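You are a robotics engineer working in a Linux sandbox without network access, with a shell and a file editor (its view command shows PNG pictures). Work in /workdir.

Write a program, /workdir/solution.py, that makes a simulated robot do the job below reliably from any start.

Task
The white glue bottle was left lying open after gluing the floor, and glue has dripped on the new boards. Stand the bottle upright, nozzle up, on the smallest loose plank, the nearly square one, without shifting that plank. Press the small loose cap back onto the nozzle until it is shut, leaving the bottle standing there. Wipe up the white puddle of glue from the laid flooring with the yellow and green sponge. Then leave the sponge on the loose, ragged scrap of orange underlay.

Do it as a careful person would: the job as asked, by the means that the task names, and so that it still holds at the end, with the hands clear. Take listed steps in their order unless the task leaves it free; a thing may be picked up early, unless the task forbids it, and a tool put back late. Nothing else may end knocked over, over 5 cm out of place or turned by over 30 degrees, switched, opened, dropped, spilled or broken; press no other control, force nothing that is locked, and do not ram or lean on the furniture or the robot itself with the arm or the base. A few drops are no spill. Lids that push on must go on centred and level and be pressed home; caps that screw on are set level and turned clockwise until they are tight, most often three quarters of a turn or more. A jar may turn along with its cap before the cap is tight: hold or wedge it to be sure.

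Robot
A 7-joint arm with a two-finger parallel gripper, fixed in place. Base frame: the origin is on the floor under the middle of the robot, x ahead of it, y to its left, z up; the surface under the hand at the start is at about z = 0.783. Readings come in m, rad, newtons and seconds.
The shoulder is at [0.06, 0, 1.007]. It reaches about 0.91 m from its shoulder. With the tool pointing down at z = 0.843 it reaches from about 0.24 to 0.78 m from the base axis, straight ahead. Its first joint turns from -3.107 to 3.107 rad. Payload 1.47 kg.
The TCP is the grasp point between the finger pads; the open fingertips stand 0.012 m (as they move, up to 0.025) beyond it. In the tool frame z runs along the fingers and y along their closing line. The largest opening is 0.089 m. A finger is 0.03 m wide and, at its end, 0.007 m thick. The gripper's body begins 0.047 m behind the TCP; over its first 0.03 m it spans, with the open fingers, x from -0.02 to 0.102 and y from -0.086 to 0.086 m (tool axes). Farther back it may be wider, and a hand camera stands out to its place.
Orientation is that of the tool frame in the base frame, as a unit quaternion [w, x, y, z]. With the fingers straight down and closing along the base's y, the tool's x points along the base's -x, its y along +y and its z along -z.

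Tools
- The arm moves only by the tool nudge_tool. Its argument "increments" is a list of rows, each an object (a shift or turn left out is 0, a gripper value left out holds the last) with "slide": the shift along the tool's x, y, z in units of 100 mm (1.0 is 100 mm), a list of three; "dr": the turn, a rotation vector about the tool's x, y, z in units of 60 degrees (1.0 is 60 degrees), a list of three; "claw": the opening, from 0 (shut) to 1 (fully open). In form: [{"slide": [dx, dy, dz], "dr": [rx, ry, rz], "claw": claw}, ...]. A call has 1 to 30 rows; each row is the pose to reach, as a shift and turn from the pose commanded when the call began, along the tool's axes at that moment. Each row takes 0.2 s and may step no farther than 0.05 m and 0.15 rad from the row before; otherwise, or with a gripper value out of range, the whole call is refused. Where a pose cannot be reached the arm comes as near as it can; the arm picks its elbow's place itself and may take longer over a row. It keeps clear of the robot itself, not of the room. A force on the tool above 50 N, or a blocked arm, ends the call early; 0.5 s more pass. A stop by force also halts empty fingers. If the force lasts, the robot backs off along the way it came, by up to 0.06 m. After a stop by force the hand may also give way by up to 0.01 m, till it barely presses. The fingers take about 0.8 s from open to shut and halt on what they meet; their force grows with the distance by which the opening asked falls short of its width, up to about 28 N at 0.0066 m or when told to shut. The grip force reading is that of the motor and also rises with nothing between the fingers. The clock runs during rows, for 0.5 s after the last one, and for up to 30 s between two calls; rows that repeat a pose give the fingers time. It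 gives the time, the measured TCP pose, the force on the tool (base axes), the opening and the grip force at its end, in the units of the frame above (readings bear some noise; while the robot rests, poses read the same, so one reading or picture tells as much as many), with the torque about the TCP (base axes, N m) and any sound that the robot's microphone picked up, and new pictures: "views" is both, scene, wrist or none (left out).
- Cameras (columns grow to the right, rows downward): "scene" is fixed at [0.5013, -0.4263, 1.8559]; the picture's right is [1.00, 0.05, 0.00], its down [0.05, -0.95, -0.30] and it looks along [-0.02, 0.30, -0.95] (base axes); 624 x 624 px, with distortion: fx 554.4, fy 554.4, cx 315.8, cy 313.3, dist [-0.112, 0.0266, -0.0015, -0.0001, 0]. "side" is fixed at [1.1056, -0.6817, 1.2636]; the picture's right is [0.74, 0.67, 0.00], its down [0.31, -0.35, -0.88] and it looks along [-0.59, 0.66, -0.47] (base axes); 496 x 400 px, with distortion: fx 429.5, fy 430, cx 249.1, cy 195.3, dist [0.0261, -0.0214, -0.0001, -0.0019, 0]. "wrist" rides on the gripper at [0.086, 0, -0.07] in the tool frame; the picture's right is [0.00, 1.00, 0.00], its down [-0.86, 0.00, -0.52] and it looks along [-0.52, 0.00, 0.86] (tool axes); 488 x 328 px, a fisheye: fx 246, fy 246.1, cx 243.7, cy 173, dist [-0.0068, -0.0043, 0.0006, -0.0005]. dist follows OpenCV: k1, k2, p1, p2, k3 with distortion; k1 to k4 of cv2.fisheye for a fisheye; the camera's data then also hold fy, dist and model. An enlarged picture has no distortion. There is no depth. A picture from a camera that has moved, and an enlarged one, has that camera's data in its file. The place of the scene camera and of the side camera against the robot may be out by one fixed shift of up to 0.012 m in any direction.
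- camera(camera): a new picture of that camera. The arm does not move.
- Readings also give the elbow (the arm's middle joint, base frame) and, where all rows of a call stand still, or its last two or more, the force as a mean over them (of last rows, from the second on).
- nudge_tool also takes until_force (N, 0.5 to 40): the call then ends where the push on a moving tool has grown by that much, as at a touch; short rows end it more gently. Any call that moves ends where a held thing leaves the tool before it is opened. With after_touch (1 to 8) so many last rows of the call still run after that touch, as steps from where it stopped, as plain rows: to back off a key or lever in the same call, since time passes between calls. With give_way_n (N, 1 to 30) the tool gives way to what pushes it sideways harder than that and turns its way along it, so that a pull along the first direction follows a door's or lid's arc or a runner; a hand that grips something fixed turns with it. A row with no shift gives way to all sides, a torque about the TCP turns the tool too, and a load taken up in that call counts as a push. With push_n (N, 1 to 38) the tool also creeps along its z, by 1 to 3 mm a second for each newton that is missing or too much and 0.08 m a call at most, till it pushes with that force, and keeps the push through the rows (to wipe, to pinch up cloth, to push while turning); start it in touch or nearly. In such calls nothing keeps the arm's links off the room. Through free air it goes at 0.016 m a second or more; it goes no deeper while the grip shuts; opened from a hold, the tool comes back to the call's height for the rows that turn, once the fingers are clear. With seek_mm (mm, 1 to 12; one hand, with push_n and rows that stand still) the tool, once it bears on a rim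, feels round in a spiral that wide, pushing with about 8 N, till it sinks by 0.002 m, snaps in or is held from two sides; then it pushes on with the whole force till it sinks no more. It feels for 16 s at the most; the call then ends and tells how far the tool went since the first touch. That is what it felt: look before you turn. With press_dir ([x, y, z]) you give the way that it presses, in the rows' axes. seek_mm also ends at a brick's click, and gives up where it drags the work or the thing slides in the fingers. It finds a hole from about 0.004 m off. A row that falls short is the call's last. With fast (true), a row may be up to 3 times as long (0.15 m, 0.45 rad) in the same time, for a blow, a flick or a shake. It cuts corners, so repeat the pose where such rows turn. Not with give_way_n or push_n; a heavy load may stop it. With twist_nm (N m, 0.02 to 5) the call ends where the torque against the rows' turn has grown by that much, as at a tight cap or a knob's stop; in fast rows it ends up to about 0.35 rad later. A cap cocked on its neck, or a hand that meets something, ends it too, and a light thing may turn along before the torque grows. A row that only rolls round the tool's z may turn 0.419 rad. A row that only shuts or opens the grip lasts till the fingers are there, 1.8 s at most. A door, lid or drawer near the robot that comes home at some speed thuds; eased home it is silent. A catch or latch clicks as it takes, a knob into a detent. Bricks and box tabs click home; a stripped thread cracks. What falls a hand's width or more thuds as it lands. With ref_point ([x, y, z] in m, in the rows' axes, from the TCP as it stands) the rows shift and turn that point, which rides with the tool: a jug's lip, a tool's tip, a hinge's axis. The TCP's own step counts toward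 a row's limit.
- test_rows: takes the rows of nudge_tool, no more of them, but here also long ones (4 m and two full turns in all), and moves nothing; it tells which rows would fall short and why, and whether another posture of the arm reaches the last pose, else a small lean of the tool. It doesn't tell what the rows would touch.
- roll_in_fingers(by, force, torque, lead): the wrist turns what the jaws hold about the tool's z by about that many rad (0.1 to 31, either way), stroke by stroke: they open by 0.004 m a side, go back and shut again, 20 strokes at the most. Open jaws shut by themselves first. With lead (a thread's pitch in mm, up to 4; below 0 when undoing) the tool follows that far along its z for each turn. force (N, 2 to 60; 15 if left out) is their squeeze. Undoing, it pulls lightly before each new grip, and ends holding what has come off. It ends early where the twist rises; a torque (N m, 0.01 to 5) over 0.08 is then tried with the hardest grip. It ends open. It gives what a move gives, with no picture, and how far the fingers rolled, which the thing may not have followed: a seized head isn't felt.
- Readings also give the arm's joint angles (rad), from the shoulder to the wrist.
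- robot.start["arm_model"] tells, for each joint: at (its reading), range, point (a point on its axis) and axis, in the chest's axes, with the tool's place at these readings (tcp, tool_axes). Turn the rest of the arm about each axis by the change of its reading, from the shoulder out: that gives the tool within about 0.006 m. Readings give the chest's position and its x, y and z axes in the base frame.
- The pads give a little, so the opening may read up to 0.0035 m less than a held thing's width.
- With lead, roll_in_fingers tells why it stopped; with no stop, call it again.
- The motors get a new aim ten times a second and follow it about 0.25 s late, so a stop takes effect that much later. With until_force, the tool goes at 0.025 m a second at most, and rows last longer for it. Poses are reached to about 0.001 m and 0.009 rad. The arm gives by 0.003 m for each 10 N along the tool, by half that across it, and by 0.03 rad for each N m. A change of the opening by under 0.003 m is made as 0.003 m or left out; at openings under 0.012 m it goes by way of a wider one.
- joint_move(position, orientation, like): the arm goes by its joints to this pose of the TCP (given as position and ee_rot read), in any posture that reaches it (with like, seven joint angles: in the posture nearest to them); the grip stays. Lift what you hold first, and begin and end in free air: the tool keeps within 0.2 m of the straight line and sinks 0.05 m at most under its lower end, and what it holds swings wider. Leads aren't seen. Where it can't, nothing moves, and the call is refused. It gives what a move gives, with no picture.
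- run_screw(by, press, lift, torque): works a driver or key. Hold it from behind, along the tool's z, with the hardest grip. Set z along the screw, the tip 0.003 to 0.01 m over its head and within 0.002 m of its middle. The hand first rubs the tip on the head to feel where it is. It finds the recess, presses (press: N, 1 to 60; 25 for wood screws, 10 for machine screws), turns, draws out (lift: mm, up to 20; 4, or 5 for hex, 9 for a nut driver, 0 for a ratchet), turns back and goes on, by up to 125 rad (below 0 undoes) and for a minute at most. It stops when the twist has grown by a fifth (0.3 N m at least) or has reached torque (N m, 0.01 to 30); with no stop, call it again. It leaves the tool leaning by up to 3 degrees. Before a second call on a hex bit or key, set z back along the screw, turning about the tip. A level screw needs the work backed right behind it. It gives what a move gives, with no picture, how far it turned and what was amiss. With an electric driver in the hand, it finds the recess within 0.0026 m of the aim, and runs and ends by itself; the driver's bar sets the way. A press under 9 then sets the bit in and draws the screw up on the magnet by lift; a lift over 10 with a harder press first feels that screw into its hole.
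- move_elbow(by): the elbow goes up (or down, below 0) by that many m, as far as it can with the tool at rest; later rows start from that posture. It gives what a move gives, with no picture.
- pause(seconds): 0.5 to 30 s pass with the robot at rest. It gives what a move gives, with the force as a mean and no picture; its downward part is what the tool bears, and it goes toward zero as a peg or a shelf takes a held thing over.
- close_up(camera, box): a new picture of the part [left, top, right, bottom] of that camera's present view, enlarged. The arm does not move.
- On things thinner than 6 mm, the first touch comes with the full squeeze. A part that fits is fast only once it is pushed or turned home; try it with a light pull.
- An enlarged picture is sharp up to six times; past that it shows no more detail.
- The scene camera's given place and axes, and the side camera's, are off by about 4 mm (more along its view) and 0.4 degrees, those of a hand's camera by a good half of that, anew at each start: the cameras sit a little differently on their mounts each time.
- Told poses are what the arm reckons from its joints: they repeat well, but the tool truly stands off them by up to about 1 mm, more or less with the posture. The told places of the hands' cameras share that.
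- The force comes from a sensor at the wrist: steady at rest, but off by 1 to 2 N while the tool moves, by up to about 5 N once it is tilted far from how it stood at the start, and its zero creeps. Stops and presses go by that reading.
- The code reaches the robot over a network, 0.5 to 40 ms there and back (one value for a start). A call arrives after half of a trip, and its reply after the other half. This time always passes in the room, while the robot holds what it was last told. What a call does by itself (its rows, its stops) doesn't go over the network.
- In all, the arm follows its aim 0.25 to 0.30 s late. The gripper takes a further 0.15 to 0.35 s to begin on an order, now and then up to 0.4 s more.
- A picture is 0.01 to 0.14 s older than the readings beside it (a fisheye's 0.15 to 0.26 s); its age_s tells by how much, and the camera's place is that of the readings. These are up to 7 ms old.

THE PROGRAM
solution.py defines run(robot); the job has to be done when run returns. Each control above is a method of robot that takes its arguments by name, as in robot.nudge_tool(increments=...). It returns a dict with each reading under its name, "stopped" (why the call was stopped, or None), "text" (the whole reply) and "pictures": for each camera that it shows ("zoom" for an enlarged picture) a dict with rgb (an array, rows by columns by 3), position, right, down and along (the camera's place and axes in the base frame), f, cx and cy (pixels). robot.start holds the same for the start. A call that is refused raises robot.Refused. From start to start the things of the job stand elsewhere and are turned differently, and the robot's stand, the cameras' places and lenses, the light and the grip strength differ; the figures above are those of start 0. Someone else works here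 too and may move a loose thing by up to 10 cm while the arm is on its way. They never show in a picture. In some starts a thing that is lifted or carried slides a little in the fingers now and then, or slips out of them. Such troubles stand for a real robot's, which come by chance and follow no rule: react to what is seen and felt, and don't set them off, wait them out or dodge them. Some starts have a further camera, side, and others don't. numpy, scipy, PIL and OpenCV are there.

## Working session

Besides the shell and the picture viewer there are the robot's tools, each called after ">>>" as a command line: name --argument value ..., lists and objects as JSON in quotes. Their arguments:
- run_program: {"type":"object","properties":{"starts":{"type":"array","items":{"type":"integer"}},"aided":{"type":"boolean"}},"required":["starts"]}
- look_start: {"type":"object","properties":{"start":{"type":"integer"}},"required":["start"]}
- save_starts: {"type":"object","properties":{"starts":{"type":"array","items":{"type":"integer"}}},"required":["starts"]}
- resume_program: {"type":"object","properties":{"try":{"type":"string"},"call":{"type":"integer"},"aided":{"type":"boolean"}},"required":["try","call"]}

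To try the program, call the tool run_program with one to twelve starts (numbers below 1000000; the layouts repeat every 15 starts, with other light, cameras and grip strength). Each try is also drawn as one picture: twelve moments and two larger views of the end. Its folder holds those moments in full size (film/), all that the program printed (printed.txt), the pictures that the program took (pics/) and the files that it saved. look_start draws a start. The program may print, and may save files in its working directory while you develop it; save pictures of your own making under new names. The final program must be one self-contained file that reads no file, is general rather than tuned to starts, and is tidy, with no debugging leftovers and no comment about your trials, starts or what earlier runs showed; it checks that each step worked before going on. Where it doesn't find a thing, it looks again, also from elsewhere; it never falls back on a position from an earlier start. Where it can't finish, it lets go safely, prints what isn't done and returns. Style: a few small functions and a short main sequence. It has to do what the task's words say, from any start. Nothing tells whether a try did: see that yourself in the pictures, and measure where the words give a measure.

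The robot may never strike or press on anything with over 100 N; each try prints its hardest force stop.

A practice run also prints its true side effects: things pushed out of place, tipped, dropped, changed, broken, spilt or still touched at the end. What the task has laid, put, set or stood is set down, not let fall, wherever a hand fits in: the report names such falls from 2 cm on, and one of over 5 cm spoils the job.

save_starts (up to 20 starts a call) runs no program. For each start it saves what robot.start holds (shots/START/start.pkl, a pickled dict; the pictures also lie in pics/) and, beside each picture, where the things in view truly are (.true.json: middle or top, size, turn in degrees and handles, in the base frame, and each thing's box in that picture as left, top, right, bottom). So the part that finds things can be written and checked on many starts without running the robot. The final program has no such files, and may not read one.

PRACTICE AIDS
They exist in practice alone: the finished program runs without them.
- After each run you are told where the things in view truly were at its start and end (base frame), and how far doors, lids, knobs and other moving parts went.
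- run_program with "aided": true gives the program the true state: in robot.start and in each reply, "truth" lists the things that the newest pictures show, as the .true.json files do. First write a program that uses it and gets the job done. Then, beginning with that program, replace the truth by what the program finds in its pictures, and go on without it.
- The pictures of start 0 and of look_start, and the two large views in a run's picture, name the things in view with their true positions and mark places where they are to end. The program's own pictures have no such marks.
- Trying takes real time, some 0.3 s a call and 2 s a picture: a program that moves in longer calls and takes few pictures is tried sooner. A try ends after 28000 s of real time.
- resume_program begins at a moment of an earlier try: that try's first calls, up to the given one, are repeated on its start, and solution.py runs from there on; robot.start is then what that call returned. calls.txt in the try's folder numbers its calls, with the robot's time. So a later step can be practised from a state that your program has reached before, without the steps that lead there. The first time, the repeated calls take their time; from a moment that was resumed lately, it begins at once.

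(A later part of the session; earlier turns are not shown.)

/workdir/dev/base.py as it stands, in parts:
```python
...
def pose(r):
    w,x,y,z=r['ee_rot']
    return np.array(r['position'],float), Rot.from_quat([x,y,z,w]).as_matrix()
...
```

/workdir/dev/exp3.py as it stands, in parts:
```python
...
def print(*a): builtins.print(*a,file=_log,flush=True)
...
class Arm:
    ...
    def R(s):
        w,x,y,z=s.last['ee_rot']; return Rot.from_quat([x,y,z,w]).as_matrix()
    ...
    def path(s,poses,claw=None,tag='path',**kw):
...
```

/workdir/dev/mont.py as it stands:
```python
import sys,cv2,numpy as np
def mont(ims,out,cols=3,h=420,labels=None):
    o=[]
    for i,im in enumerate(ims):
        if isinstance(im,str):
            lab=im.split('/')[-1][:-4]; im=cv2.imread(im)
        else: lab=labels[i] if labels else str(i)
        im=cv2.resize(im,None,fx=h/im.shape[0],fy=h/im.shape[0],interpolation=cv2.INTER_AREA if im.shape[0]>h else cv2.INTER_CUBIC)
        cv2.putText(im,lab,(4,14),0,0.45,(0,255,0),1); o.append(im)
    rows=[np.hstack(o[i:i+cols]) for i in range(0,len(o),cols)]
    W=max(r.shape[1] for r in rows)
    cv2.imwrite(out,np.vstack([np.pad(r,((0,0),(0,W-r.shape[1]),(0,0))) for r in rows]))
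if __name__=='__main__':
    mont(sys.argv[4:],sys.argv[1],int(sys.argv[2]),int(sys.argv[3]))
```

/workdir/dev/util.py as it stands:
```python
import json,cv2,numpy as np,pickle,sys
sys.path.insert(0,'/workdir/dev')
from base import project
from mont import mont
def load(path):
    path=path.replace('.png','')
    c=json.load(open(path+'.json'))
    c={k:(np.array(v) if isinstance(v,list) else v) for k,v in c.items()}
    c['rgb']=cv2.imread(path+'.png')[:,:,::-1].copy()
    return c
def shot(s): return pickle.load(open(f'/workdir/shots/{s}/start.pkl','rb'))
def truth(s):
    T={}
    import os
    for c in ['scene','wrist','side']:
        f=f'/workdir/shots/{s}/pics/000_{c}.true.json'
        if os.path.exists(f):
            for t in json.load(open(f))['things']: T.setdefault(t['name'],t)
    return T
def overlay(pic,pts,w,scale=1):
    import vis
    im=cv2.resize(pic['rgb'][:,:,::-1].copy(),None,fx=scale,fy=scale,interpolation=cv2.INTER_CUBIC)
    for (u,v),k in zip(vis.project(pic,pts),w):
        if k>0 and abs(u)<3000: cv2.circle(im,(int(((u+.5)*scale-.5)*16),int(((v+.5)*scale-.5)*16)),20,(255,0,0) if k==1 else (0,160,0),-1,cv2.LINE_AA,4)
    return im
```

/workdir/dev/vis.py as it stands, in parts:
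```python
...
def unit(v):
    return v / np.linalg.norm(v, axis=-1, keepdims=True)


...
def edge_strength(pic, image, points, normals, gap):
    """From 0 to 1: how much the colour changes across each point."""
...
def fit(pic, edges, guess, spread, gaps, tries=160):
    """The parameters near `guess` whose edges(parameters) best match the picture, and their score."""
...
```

View /tmp/a.png

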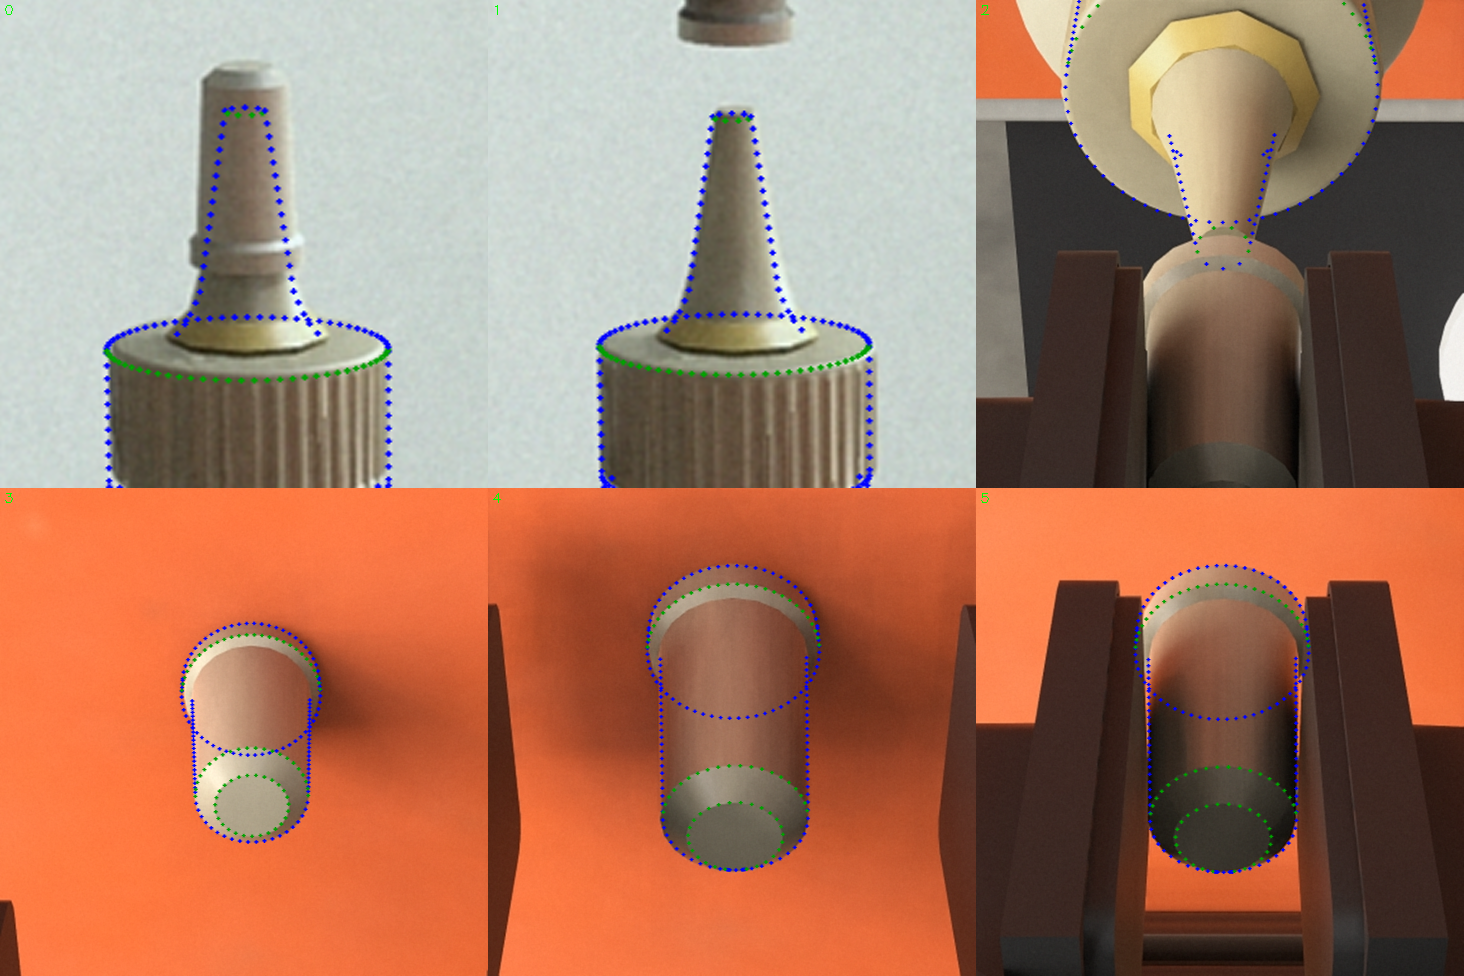

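```bash
cd /workdir; cat > /tmp/t.py <<'EOF'
import sys; sys.path.insert(0,'/workdir/dev')
from util import *
import vis
from base import pose
np.set_printoptions(precision=4,suppress=True,linewidth=170)
acc=[];rel=[]
for s in range(55):
    d=shot(s); c=d['pictures']['wrist']; p,R=pose(d)
    rel.append(np.r_[R.T@(c['position']-p),R.T@c['along'],R.T@c['right'],c['f'],c['cx'],c['cy'],d['opening']])
    acc.append(c['rgb'].astype(float))
rel=np.array(rel); print(rel.mean(0)); print(rel.std(0))
ims=[]
for s in [0,3,12]:
    d=shot(s); c=dict(d['pictures']['wrist']); p,R=pose(d)
    c['rgb']=(255*(c['rgb']/255.)**0.6).astype(np.uint8)
    pts=np.array([[x,sg*y,z] for x in (0.015,-0.015) for sg in (1,-1) for y in (0.0444,0.0514) for z in (0.012,-0.02)])
    im=overlay(c,p+pts@R.T,np.ones(len(pts)),4)
    ims.append(im[190*4:,60*4:430*4])
cv2.imwrite('/tmp/a.png',np.vstack(ims[:2]))
EOF
python3 /tmp/t.py
```

```text
[  0.0857   0.      -0.0715  -0.5172   0.0001   0.8559  -0.0001   1.      -0.0002 246.     243.7    173.       0.0888]
[0.0002 0.0002 0.0002 0.001  0.001  0.0006 0.001  0.     0.001  0.     0.     0.     0.0001]
```

View /tmp/a.png

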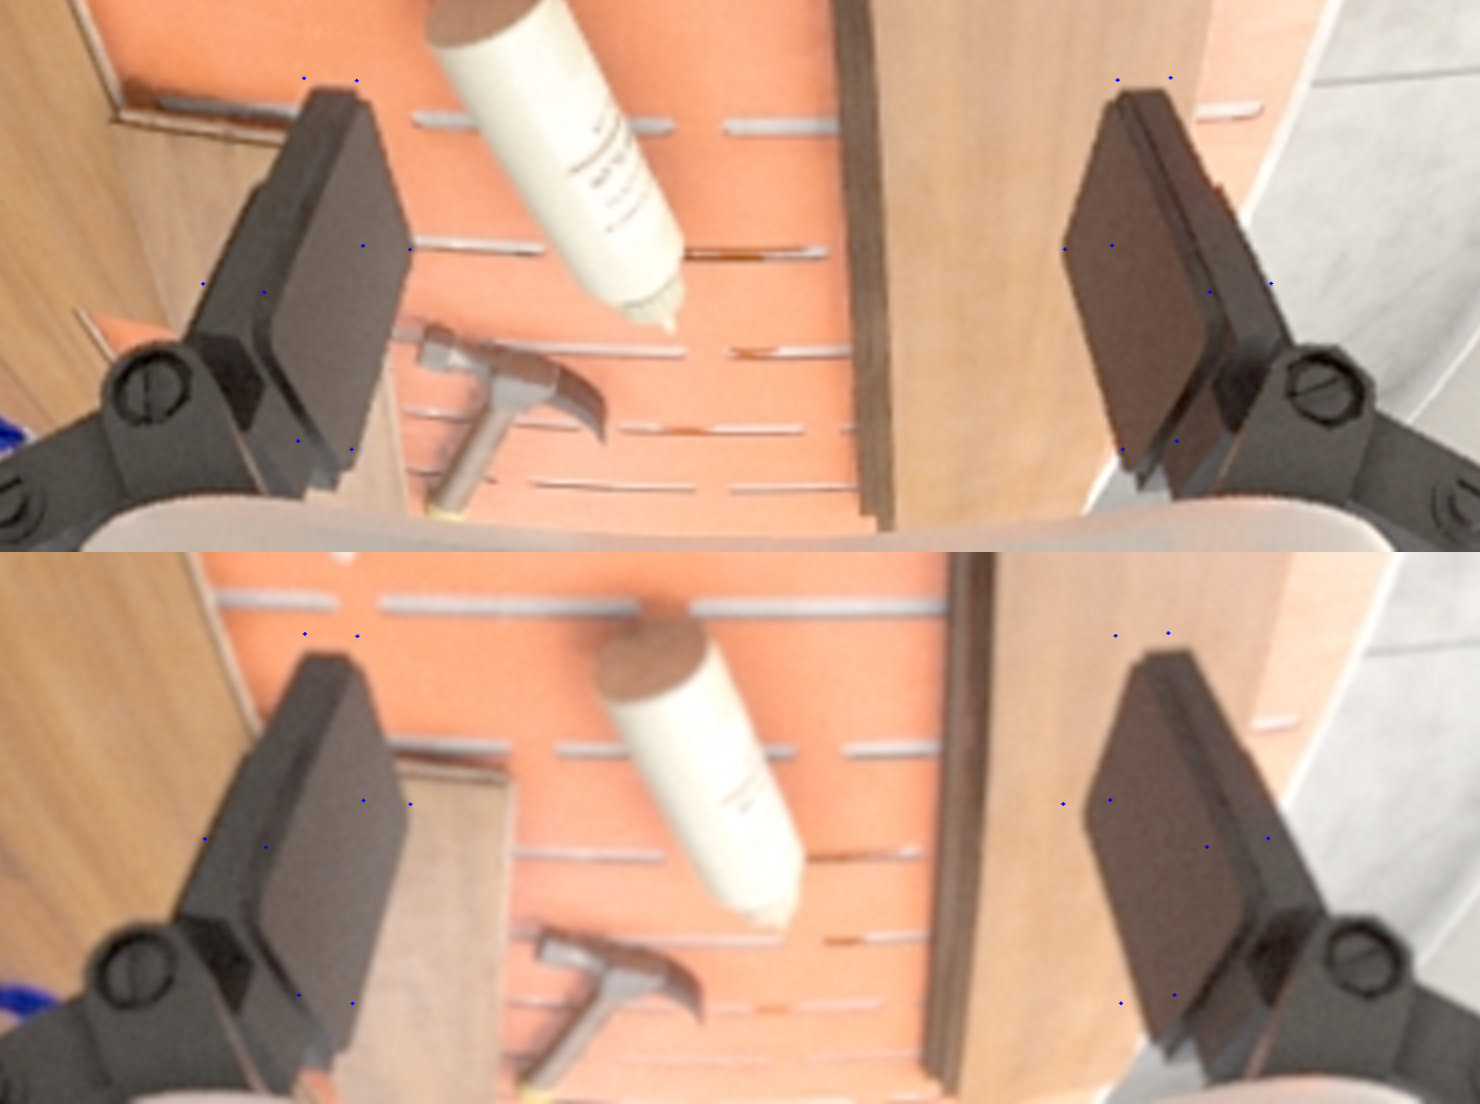

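```bash
cd /workdir; cat > /tmp/t.py <<'EOF'
import sys; sys.path.insert(0,'/workdir/dev')
from util import *
import vis
from vis import *
from base import pose
from scipy.optimize import minimize
np.set_printoptions(precision=4,suppress=True,linewidth=170)
def segs(g):
    return np.array([[(.015-g[0],.0465,.012-g[0]),(.015-g[0],.0505,.012-g[0])],[(.011,.0444,g[1]),(-.011,.0444,g[1])],[(g[2],.0444,.007),(g[2],.0444,-.015)],[(.015,g[3],.008),(.015,g[3],-.002)]])
def edges(c,p,R,g):
    S=segs(g); S=np.vstack([S,S*[1,-1,1]])@R.T+p
    t=np.linspace(0,1,8)[None,:,None]
    pts=(S[:,:1]*(1-t)+S[:,1:]*t); n=unit(np.cross((S[:,1]-S[:,0])[:,None],pts-c['position']))
    pts=pts.reshape(-1,3); n=n.reshape(-1,3)
    return lambda q:(pts[None]-q[:,None],np.tile(n,(len(q),1,1)),np.ones((len(q),len(pts))))
D=[shot(s) for s in range(55)]
g=np.array([0.001,0.011,-0.0145,0.0514])
for it in range(3):
    Q=[];SC=[]
    for d in D:
        c=d['pictures']['wrist']; p,R=pose(d)
        q,sc=fit(c,edges(c,p,R,g),[0,0,0],[0.003]*3,[0.0015,0.0005]); Q.append(q); SC.append(sc)
    Q=np.array(Q); SC=np.array(SC); L=np.array([pose(d)[1].T@q for d,q in zip(D,Q)]); ok=SC>0.6
    print(g,ok.sum(),L[ok].mean(0),L[ok].std(0),np.sort(SC).round(2)[:12],np.median(SC))
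    ims=[cv2.GaussianBlur(d['pictures']['wrist']['rgb'].astype(np.float32),(0,0),0.7) for d in D]
    def cost(g):
        t=0
        for d,q,im,k in zip(D,Q,ims,ok):
            if k:
                c=d['pictures']['wrist']; p,R=pose(d); a,b,_=edges(c,p,R,g/1000)((q-R@L[ok].mean(0)*0.5)[None]); t+=edge_strength(c,im,a,b,0.0005).mean()
        return -t
    g=minimize(cost,g*1000,method='Nelder-Mead',options=dict(initial_simplex=np.vstack([g*1000,g*1000+np.eye(4)*0.4]),maxfev=80)).x/1000
print(g); print((L[:12]*1000).round(1))
ims=[]
for s in [0,3]:
    c=D[s]['pictures']['wrist']; p,R=pose(D[s]); a,b,w=edges(c,p,R,g)(Q[s][None]); ims.append(overlay(c,a[0],w[0],3)[190*3:,60*3:430*3])
cv2.imwrite('/tmp/a.png',np.vstack(ims[:2]))
EOF
python3 /tmp/t.py
```

```text
[ 0.001   0.011  -0.0145  0.0514] 55 [-0.0011  0.0003  0.0013] [0.0019 0.0016 0.0027] [0.69 0.71 0.72 0.72 0.73 0.74 0.74 0.75 0.76 0.76 0.76 0.78] 0.8151466636918485
[ 0.001   0.0102 -0.0145  0.0519] 55 [-0.0006  0.0003  0.0007] [0.0019 0.0016 0.0027] [0.69 0.71 0.72 0.72 0.73 0.74 0.74 0.75 0.76 0.76 0.77 0.77] 0.8138403906486928
[ 0.001   0.0099 -0.0142  0.0521] 55 [-0.0003  0.0003  0.0004] [0.0019 0.0016 0.0027] [0.69 0.71 0.72 0.72 0.73 0.73 0.74 0.75 0.76 0.76 0.77 0.77] 0.8150038854219019
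[ 0.001   0.0098 -0.0141  0.0522]
[[ 3.  -0.1 -3.9]
 [-0.8 -0.7  0.6]
 [-0.3 -0.9  0.5]
 [-0.  -1.4  1.1]
 [-1.6  0.9 -0.5]
 [-0.1  0.6 -5.6]
 [ 2.4 -0.1 -2.9]
 [ 1.3  2.1 -1.8]
 [-5.   2.1  2.3]
 [-1.9 -0.9 -1.7]
 [ 1.1  0.5  0.7]
 [-1.   2.9  2.7]]
```

```bash
cd /workdir; ls; cat dev/exp3.py; cat dev/vis.py; cat dev/util.py; cat dev/base.py
```

```text
dev
pics
runs
shots
solution.py
start0
import numpy as np, cv2
from scipy.spatial.transform import Rotation as Rot
np.set_printoptions(precision=4,suppress=True,linewidth=170)
UP=np.array([0,0,1.])
import builtins
_log=open('log.txt','w')
def print(*a): builtins.print(*a,file=_log,flush=True)
def heading(a): return np.array([np.cos(a),np.sin(a),0.])
def frame(x,z): return np.column_stack([x,np.cross(z,x),z])
def down(yaw): return frame(heading(yaw),-UP)
def turn(v): return Rot.from_rotvec(v).as_matrix()
def project(cam,P):
    d=np.asarray(P,float)-cam['position']
    x,y,z=d@cam['right'],d@cam['down'],d@cam['along']
    k=cam.get('dist'); fy=cam.get('fy',cam['f'])
    if cam.get('model')=='fisheye':
        r=np.hypot(x,y)+1e-12; t=np.arctan2(r,z)
        td=t*(1+k[0]*t**2+k[1]*t**4+k[2]*t**6+k[3]*t**8)
        a,b=x/r*td,y/r*td
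    else:
        a,b=x/z,y/z
        if k is not None:
            r2=a*a+b*b; g=1+k[0]*r2+k[1]*r2**2+k[4]*r2**3
            a,b=a*g+2*k[2]*a*b+k[3]*(r2+2*a*a), b*g+k[2]*(r2+2*b*b)+2*k[3]*a*b
    return np.stack([cam['cx']+cam['f']*a,cam['cy']+fy*b],-1)
class Arm:
    def __init__(s,robot):
        s.robot=robot; s.last=robot.start; s.T={}
        m=robot.start['arm_model']
        s.at=np.array(m['at']); s.rng=np.array(m['range']); s.axis=np.array(m['axis']); s.axis/=np.linalg.norm(s.axis,axis=1)[:,None]
        s.chest=np.array(robot.start['chest position'])
        s.point=np.array(m['point'])+s.chest; s.tcp=np.array(m['tcp'])+s.chest; s.R0=np.array(m['tool_axes']).T
        s.note(robot.start)
    def note(s,r,tag=''):
        for t in r.get('truth',[]):
            o=s.T.get(t['name'])
            if o and t['name']!='full plank' and t['name']!=getattr(s,'held',None) and np.linalg.norm(np.subtract(o['centre'],t['centre']))>0.008: print('!!MOVED',t['name'],o['centre'],o.get('yaw'),'->',t['centre'],t.get('yaw'),t.get('tilt'))
            s.T[t['name']]=t
        if getattr(s,'held',None) in [t['name'] for t in r.get('truth',[])] and 'position' in r:
            w,x,y,z=r['ee_rot']; Q=Rot.from_quat([x,y,z,w]).as_matrix(); t=s.T[s.held]
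            print('   inhand',s.held,Q.T@(np.array(t['centre'])-r['position']),t.get('tilt'),t['centre'])
        if 'position' in r:
            s.last=r
            print(tag,r['clock'],r['position'],'F',r['wrist_force'],'M',r['moment'],'op',r['opening'],r['grasp_force'],str(r['stopped'])[:110],{k:v for k,v in r.items() if not k.startswith('stopped') and k not in ('mean force','stopped','text','clock','position','ee_rot','wrist_force','moment','opening','grasp_force','joint angles','elbow','chest position','chest axes','truth','pictures','arm_model',"joints allow a turn about the tool's z of")})
        return r
    @property
    def p(s): return np.array(s.last['position'])
    @property
    def R(s):
        w,x,y,z=s.last['ee_rot']; return Rot.from_quat([x,y,z,w]).as_matrix()
    def fk(s,q):
        R=np.eye(3); t=np.zeros(3); pts=[]; ax=[]
        turns=Rot.from_rotvec(s.axis*(np.asarray(q)-s.at)[:,None]).as_matrix()
        for p,a,T in zip(s.point,s.axis,turns):
            pts.append(R@p+t); ax.append(R@a)
            t=t+R@(p-T@p); R=R@T
        return R@s.tcp+t,R@s.R0,np.array(pts),np.array(ax)
    def ik(s,p,R,q0=None,it=50):
        az=np.arctan2(p[1],p[0]-0.06)
        rest=np.array([az,0.3,0,1.8,0,1.3,0])
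        if q0 is None:
            q0=rest.copy(); Q=s.fk(q0)[1]
            q0[6]=np.arctan2(R[:,0]@Q[:,1]-R[:,1]@Q[:,0],R[:,0]@Q[:,0]+R[:,1]@Q[:,1])
        q=np.array(q0,float); rest[6]=q[6]
        for i in range(it):
            P,Q,pts,ax=s.fk(q)
            e=np.r_[p-P,0.3*Rot.from_matrix(R@Q.T).as_rotvec()]
            J=np.vstack([np.cross(ax,P-pts).T,0.3*ax.T])
            Ji=J.T@np.linalg.inv(J@J.T+1e-4*np.eye(6))
            dq=Ji@e+(np.eye(7)-Ji@J)@(rest-q)*(0.3 if i<it-15 else 0)
            q=np.clip(q+dq*min(1,0.4/(abs(dq).max()+1e-9)),s.rng[:,0]+0.15,s.rng[:,1]-0.15)
        return q,np.linalg.norm(e)
    def travel(s,p,R):
        q,e=s.ik(p,R); x,y,z,w=Rot.from_matrix(R).as_quat()
        pass
        try: return s.note(s.robot.joint_move(position=list(p),orientation=[w,x,y,z],like=list(q)),'travel')
        except s.robot.Refused as e:
            print('!!refused',e,q,p,spare(p,R)); raise Lost
    def path(s,poses,claw=None,tag='path',**kw):
        for i in range(0,len(poses),30):
            p0,R0=s.p,s.R
            rows=[dict(slide=list(R0.T@(p-p0)*10),dr=list(Rot.from_matrix(R0.T@R).as_rotvec()/np.radians(60))) for p,R in poses[i:i+30]]
            if claw is not None:
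                for r in rows: r['claw']=claw/0.089
            s.note(s.robot.nudge_tool(increments=rows,**kw),tag)
            if s.last['stopped']: break
        return s.last
    def go(s,p,R=None,step=0.035,turn_step=0.12,**kw):
        p0,R0=s.p,s.R; R=R0 if R is None else R
        rv=Rot.from_matrix(R@R0.T).as_rotvec()
        n=int(max(1,np.ceil(np.linalg.norm(p-p0)/step),np.ceil(np.linalg.norm(rv)/turn_step)))
        return s.path([(p0+(p-p0)*i/n,turn(rv*i/n)@R0) for i in range(1,n+1)],**kw)
    def grip(s,w,**kw):
        return s.note(s.robot.nudge_tool(increments=[dict(claw=w/0.089)],**kw),'grip')
    def zoom(s,cam,P,half):
        c=s.robot.start['pictures'][cam] if cam!='wrist' else s.note(s.robot.camera(camera='wrist'))['pictures']['wrist']
        u,v=project(c,P); H,W=c['rgb'].shape[:2]
        u=np.clip(u,half,W-half); v=np.clip(v,half,H-half)
        return s.note(s.robot.close_up(camera=cam,box=[int(u-half),int(v-half),int(u+half),int(v+half)]))
    def see(s,name):
        s.note(s.robot.camera(camera='scene')); print(s.T[name]); return s.T[name]


def wrap(a): return (a+np.pi)%(2*np.pi)-np.pi
def azim(p): return np.arctan2(p[1],p[0]-0.06)
def spare(p,R):
    d=np.array([0.06,0,1.007])-(p-0.247*R[:,2]); ax=d@R[:,2]
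    return 0.649-np.hypot(ax,np.linalg.norm(d-ax*R[:,2])-0.076)
def bottle(a):
    t=a.see('floor glue bottle'); u=heading(np.radians(t['yaw']+90))
    return np.array(t['centre'])-0.119*u,u
def grasp(b,u,s,tilt,sign=1):
    z=-np.cos(tilt)*UP-np.sin(tilt)*u*sign; x=-np.cos(tilt)*u*sign+np.sin(tilt)*UP
    return b+s*u+0.002*z,frame(x,z)
class Lost(Exception): pass
def check(a):
    if a.last['opening']<0.005 or (a.last['stopped'] and 'force on the tool changed' not in a.last['stopped']):
        print('!!LOST',a.last['text'][:300].replace('\n',' | '))
        a.grip(0.089); a.note(a.robot.pause(seconds=2),'wait'); a.note(a.robot.camera(camera='wrist')); a.see(a.held); raise Lost
def fetch(a):
    for k in range(2):
        b,u=bottle(a)
        tilt=next(t for t in np.radians([5,10,15,20,25,30,35]) if spare(*grasp(b,u,0.085,t,-1))>0.02)
        p,R=grasp(b,u,0.085,tilt,-1)
        a.travel(p-0.1*R[:,2],R) if k==0 else a.go(p-0.1*R[:,2],R)
    a.go(p,R); a.held='floor glue bottle'; a.grip(0)
    a.go(p+0.04*UP,R,step=0.01); check(a)
    T=turn(UP*np.radians(40 if azim(p)<0.3 else -40))
    a.go(p+0.04*UP-0.16*u,T@R,step=0.02); check(a)
    a.go(a.p-0.06*UP,until_force=4,step=0.01); check(a); a.grip(0.089); a.held=None; a.go(a.p-0.12*a.R[:,2])
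def stand(a):
    for k in range(2):
        b,u=bottle(a)
        tilt=next((t for t in np.radians([22,17,12]) if spare(*grasp(b,u,0.12,t))>0.02),0.15)
        p,R=grasp(b,u,0.12,tilt)
        a.travel(p-0.09*R[:,2],R) if k==0 else a.go(p-0.09*R[:,2],R)
    a.go(p,R); a.held='floor glue bottle'; a.grip(0)
    a.go(p+0.05*UP,R,step=0.01); check(a)
    goal=np.array(a.see('short plank')['centre'])+[0,0,0.008]
    h0=np.arctan2(u[1],u[0]); h=azim(goal)+np.radians(95)*np.sign(wrap(h0-azim(p)))
    ax=np.cross(u,UP); p0=a.p; p1=goal+(0.12+0.03)*UP
    poses=[]
    for t in np.linspace(0,1,29)[1:]:
        Q=turn(UP*(h-h0)*t)@turn(ax*np.pi/2*t)@R
        P=p0+(p1-p0)*t; P[2]=0.828+0.12*np.sin(np.pi/2*t)+0.04*np.cos(np.pi/2*t)
        poses.append((P,Q))
    for i in range(4): a.path(poses[i*7:i*7+7]); check(a)
    print(a.last['joint angles'])
    a.see('floor glue bottle')
    a.go(a.p-0.05*UP,until_force=4,step=0.005); check(a); a.grip(0.089); a.held=None; a.go(a.p-0.1*a.R[:,2])
    a.go(a.p+0.18*UP)
    a.see('floor glue bottle')
def cap(a):
    c=np.array(a.T.get('nozzle cap',{'centre':np.array(a.T['short plank']['centre'])+[0.202,-0.137,0.006]})['centre'])
    R=down(azim(c))
    a.travel(np.r_[c[:2],1.13],R)
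    a.go(c+0.09*UP,R,claw=0.04,views='wrist'); c=np.array(a.T['nozzle cap']['centre']); a.go(c+0.07*UP,R); a.zoom('wrist',c,40)
    a.go(c+0.022*UP,R,step=0.01); a.held='nozzle cap'; a.grip(0)
    a.go(c+0.07*UP,R,step=0.01); check(a); a.zoom('wrist',a.p-0.022*UP,40)
    a.go(np.r_[c[:2],1.1],R); check(a)
    t=np.array(a.T['floor glue bottle']['centre']); t[2]=0.798+0.238
    a.go(t+0.075*UP,R); check(a); a.zoom('wrist',t,60)
    t=np.array(a.T['floor glue bottle']['centre']); t[2]=0.798+0.238
    a.go(t+(0.0355+0.01)*UP,R); check(a); a.zoom('wrist',t,40)
    a.go(a.p-0.045*UP,R,until_force=18,step=0.003); check(a)
    a.grip(0.04); a.held=None; a.go(a.p+0.1*UP,R)
    a.see('nozzle cap')
def wipe(a):
    for j in range(2):
        t=a.see('sponge'); c=np.array(t['centre']); k=np.array(t['corners']); d=k[1]-k[0]; d2=k[2]-k[1]
        if np.linalg.norm(d2[:2])>np.linalg.norm(d[:2]): d=d2
        yaw=np.arctan2(d[1],d[0])
        if d[1]>0: yaw=wrap(yaw+np.pi)
        R=down(yaw)
        if j==0: a.travel(np.r_[c[:2],1.13],R)
        a.go(c+0.1*UP,R,claw=0.08,views='wrist')
    a.go(np.r_[c[:2],0.834],R); a.held='sponge'; a.grip(0.046)
    a.go(a.p+0.05*UP,R); check(a)
    P=np.array(a.T['short plank']['centre'])+[0.04,-0.37,0.008]
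    a.go(P+0.07*UP,down(-np.pi/2)); check(a)
    t=a.see('underlay scrap')
    a.go(np.array(t['centre'])+0.08*UP,views='wrist'); check(a);  a.go(a.p-0.06*UP,until_force=2,step=0.01); a.grip(0.089); a.held=None; a.go(a.p+0.1*UP)
def run(robot):
    a=Arm(robot)
    try:
        fetch(a); stand(a); cap(a); wipe(a)
    except Lost: pass
import cv2
import numpy as np
from scipy import ndimage

UP = np.array([0.0, 0.0, 1.0])

# Outlines of the round things: (distance along the axis, radius), from the foot up.
BOTTLE = np.array([(0, 0), (0, .028), (.003, .0305), (.168, .0305), (.175, .0275), (.186, .018),
                   (.1865, .0198), (.2055, .0198), (.206, .011), (.209, .0085), (.213, .0066),
                   (.238, .0028), (.238, 0)])
CAP = np.array([(0, 0), (0, .0085), (.003, .0085), (.0036, .0072), (.025, .0062), (.027, .004), (.027, 0)])


def unit(v):
    return v / np.linalg.norm(v, axis=-1, keepdims=True)


def heading(angle):
    return np.stack([np.cos(angle), np.sin(angle), np.zeros_like(angle)], -1)


def project(pic, points):
    """Pixels (column, row) of base-frame points; far outside for those behind the camera."""
    d = np.asarray(points, float) - pic["position"]
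    x, y, z = d @ pic["right"], d @ pic["down"], d @ pic["along"]
    k = pic.get("dist")
    if pic.get("model") == "fisheye":
        r = np.hypot(x, y) + 1e-12
        t = np.arctan2(r, z)
        scale = t * np.polyval([*k[::-1], 1], t * t) / r
        a, b, seen = x * scale, y * scale, t < 1.0
    else:
        a, b = x / np.maximum(z, 1e-6), y / np.maximum(z, 1e-6)
        r2 = a * a + b * b
        seen = r2 < 1.5
        if k is not None:
            g = np.polyval([k[4], k[1], k[0], 1], r2)
            a, b = (a * g + 2 * k[2] * a * b + k[3] * (r2 + 2 * a * a),
                    b * g + 2 * k[3] * a * b + k[2] * (r2 + 2 * b * b))
    pixels = np.stack([pic["cx"] + pic["f"] * a, pic["cy"] + pic.get("fy", pic["f"]) * b], -1)
    return np.where(seen[..., None], pixels, -1e4)


def sample(image, pixels, border=cv2.BORDER_CONSTANT):
    return cv2.remap(image, pixels.astype(np.float32), None, cv2.INTER_LINEAR, borderMode=border)


def contour(shape, eye, foot, axis):
    """Points, cross directions and weights of the edges that a round thing shows, for many poses."""
    foot, axis = foot[:, None], axis[:, None]
    high = np.sum((eye - foot) * axis, -1)
    aside = eye - foot - high[..., None] * axis
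    far = np.linalg.norm(aside, axis=-1)
    e0 = aside / far[..., None]
    e1 = np.cross(axis, e0)
    steps = np.diff(shape, axis=0)
    slopes = np.arctan2(-steps[:, 1], steps[:, 0])
    lengths = np.hypot(*steps.T)
    pitch = lengths.sum() / 45

    def place(s, r, phi):
        out = np.cos(phi)[..., None] * e0 + np.sin(phi)[..., None] * e1
        return foot + s[:, None] * axis + r[:, None] * out, out

    along = np.arange(pitch / 2, lengths.sum(), pitch).repeat(2)
    ends = np.r_[0, np.cumsum(lengths)]
    s, r = np.interp(along, ends, shape[:, 0]), np.interp(along, ends, shape[:, 1])
    slope = slopes[np.searchsorted(ends, along) - 1]
    grazing = (r - np.tan(slope) * (high - s)) / far
    sides, out = place(s, r, np.arccos(grazing.clip(-1, 1)) * np.resize([1, -1], len(s)))
    side_normals = np.cos(slope)[:, None] * out + np.sin(slope)[:, None] * axis

    corners = [i for i in range(1, len(shape) - 1) if slopes[i] - slopes[i - 1] > 0.5]
    counts = [max(8, int(2 * np.pi * shape[i, 1] / pitch)) for i in corners]
    ring = np.repeat(corners, counts)
    phi = np.concatenate([(np.arange(n) + 0.5) * 2 * np.pi / n for n in counts])
    rings, out = place(*shape[ring].T, phi)
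    sight = eye - rings
    ring_normals = unit(np.cross(np.cross(axis, out), sight))
    faces = sum(np.cos(a) * np.sum(out * sight, -1) + np.sin(a) * np.sum(axis * sight, -1) > 0
                for a in (slopes[ring - 1], slopes[ring]))
    return (np.hstack([sides, rings]), np.hstack([side_normals, ring_normals]),
            np.hstack([abs(grazing) < 1, np.array([0, 1, 0.5])[faces]]))


def edge_strength(pic, image, points, normals, gap):
    """From 0 to 1: how much the colour changes across each point."""
    one, other = (sample(image, project(pic, points + side * gap * normals), cv2.BORDER_REPLICATE)
                  for side in (1, -1))
    change = np.linalg.norm(one - other, axis=-1)
    pixels = project(pic, points)
    inside = np.all((pixels > 0) & (pixels < image.shape[1::-1]), -1)
    return np.where(inside, change / (change + 25), 0.25)


def fit(pic, edges, guess, spread, gaps, tries=160):
    """The parameters near `guess` whose edges(parameters) best match the picture, and their score."""
    rng = np.random.default_rng(0)
    best, cov = np.array(guess, float), np.diag(np.square(spread))
    pixel = np.linalg.norm(edges(best[None])[0].mean((0, 1)) - pic["position"]) / pic["f"]
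    for stage, gap in enumerate(gaps):
        gap = max(gap, 1.2 * pixel)
        image = cv2.GaussianBlur(pic["rgb"].astype(np.float32), (0, 0), 0.6 * gap / pixel)
        for step in range(6):
            trial = rng.multivariate_normal(best, cov, tries * (3 if stage + step == 0 else 1))
            trial[0] = best
            points, normals, weights = edges(trial)
            scores = np.sum(edge_strength(pic, image, points, normals, gap) * weights, 1) / weights.sum(1)
            elite = trial[np.argsort(-scores)[:14]]
            best = elite[0]
            cov = 0.3 * cov + 0.7 * (elite - best).T @ (elite - best) / len(elite)
        cov = cov + np.diag(np.square(spread)) * (0.35 * gap / spread[0]) ** 2
    return best, scores.max()
import json,cv2,numpy as np,pickle,sys
sys.path.insert(0,'/workdir/dev')
from base import project
from mont import mont
def load(path):
    path=path.replace('.png','')
    c=json.load(open(path+'.json'))
    c={k:(np.array(v) if isinstance(v,list) else v) for k,v in c.items()}
    c['rgb']=cv2.imread(path+'.png')[:,:,::-1].copy()
    return c
def shot(s): return pickle.load(open(f'/workdir/shots/{s}/start.pkl','rb'))
def truth(s):
    T={}
    import os
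    for c in ['scene','wrist','side']:
        f=f'/workdir/shots/{s}/pics/000_{c}.true.json'
        if os.path.exists(f):
            for t in json.load(open(f))['things']: T.setdefault(t['name'],t)
    return T
def overlay(pic,pts,w,scale=1):
    import vis
    im=cv2.resize(pic['rgb'][:,:,::-1].copy(),None,fx=scale,fy=scale,interpolation=cv2.INTER_CUBIC)
    for (u,v),k in zip(vis.project(pic,pts),w):
        if k>0 and abs(u)<3000: cv2.circle(im,(int(((u+.5)*scale-.5)*16),int(((v+.5)*scale-.5)*16)),20,(255,0,0) if k==1 else (0,160,0),-1,cv2.LINE_AA,4)
    return im
import numpy as np, cv2
from scipy.spatial.transform import Rotation as Rot

def pose(r):
    w,x,y,z=r['ee_rot']
    return np.array(r['position'],float), Rot.from_quat([x,y,z,w]).as_matrix()
def down(yaw):
    c,s=np.cos(yaw),np.sin(yaw)
    return np.array([[c,s,0],[s,-c,0],[0,0,-1.]])
def project(cam,P):
    d=np.asarray(P,float)-cam['position']
    x,y,z=d@cam['right'],d@cam['down'],d@cam['along']
    k=cam.get('dist'); fy=cam.get('fy',cam['f'])
    if cam.get('model')=='fisheye':
        r=np.hypot(x,y)+1e-12; t=np.arctan2(r,z)
        td=t*(1+k[0]*t**2+k[1]*t**4+k[2]*t**6+k[3]*t**8)
        a,b=x/r*td,y/r*td
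    else:
        a,b=x/z,y/z
        if k is not None:
            r2=a*a+b*b; g=1+k[0]*r2+k[1]*r2**2+k[4]*r2**3
            a,b=a*g+2*k[2]*a*b+k[3]*(r2+2*a*a), b*g+k[2]*(r2+2*b*b)+2*k[3]*a*b
    return np.stack([cam['cx']+cam['f']*a,cam['cy']+fy*b],-1)
class Arm:
    def __init__(s,robot):
        s.robot=robot; s.last=robot.start
    def go(s,p,R=None,claw=None,step=0.04,turn=0.13,**kw):
        for _ in range(5):
            p0,R0=pose(s.last)
            R1=R0 if R is None else R
            d=R0.T@(np.asarray(p)-p0); rv=Rot.from_matrix(R0.T@R1).as_rotvec()
            n=int(max(1,np.ceil(np.linalg.norm(d)/step),np.ceil(np.linalg.norm(rv)/turn)))
            rows=[dict(slide=list(d*10*i/n),dr=list(rv*i/n/np.radians(60))) for i in range(1,min(n,30)+1)]
            if claw is not None:
                for r in rows: r['claw']=claw
            s.last=s.robot.nudge_tool(increments=rows,**kw)
            if n<=30 or s.last['stopped']: break
        return s.last
```

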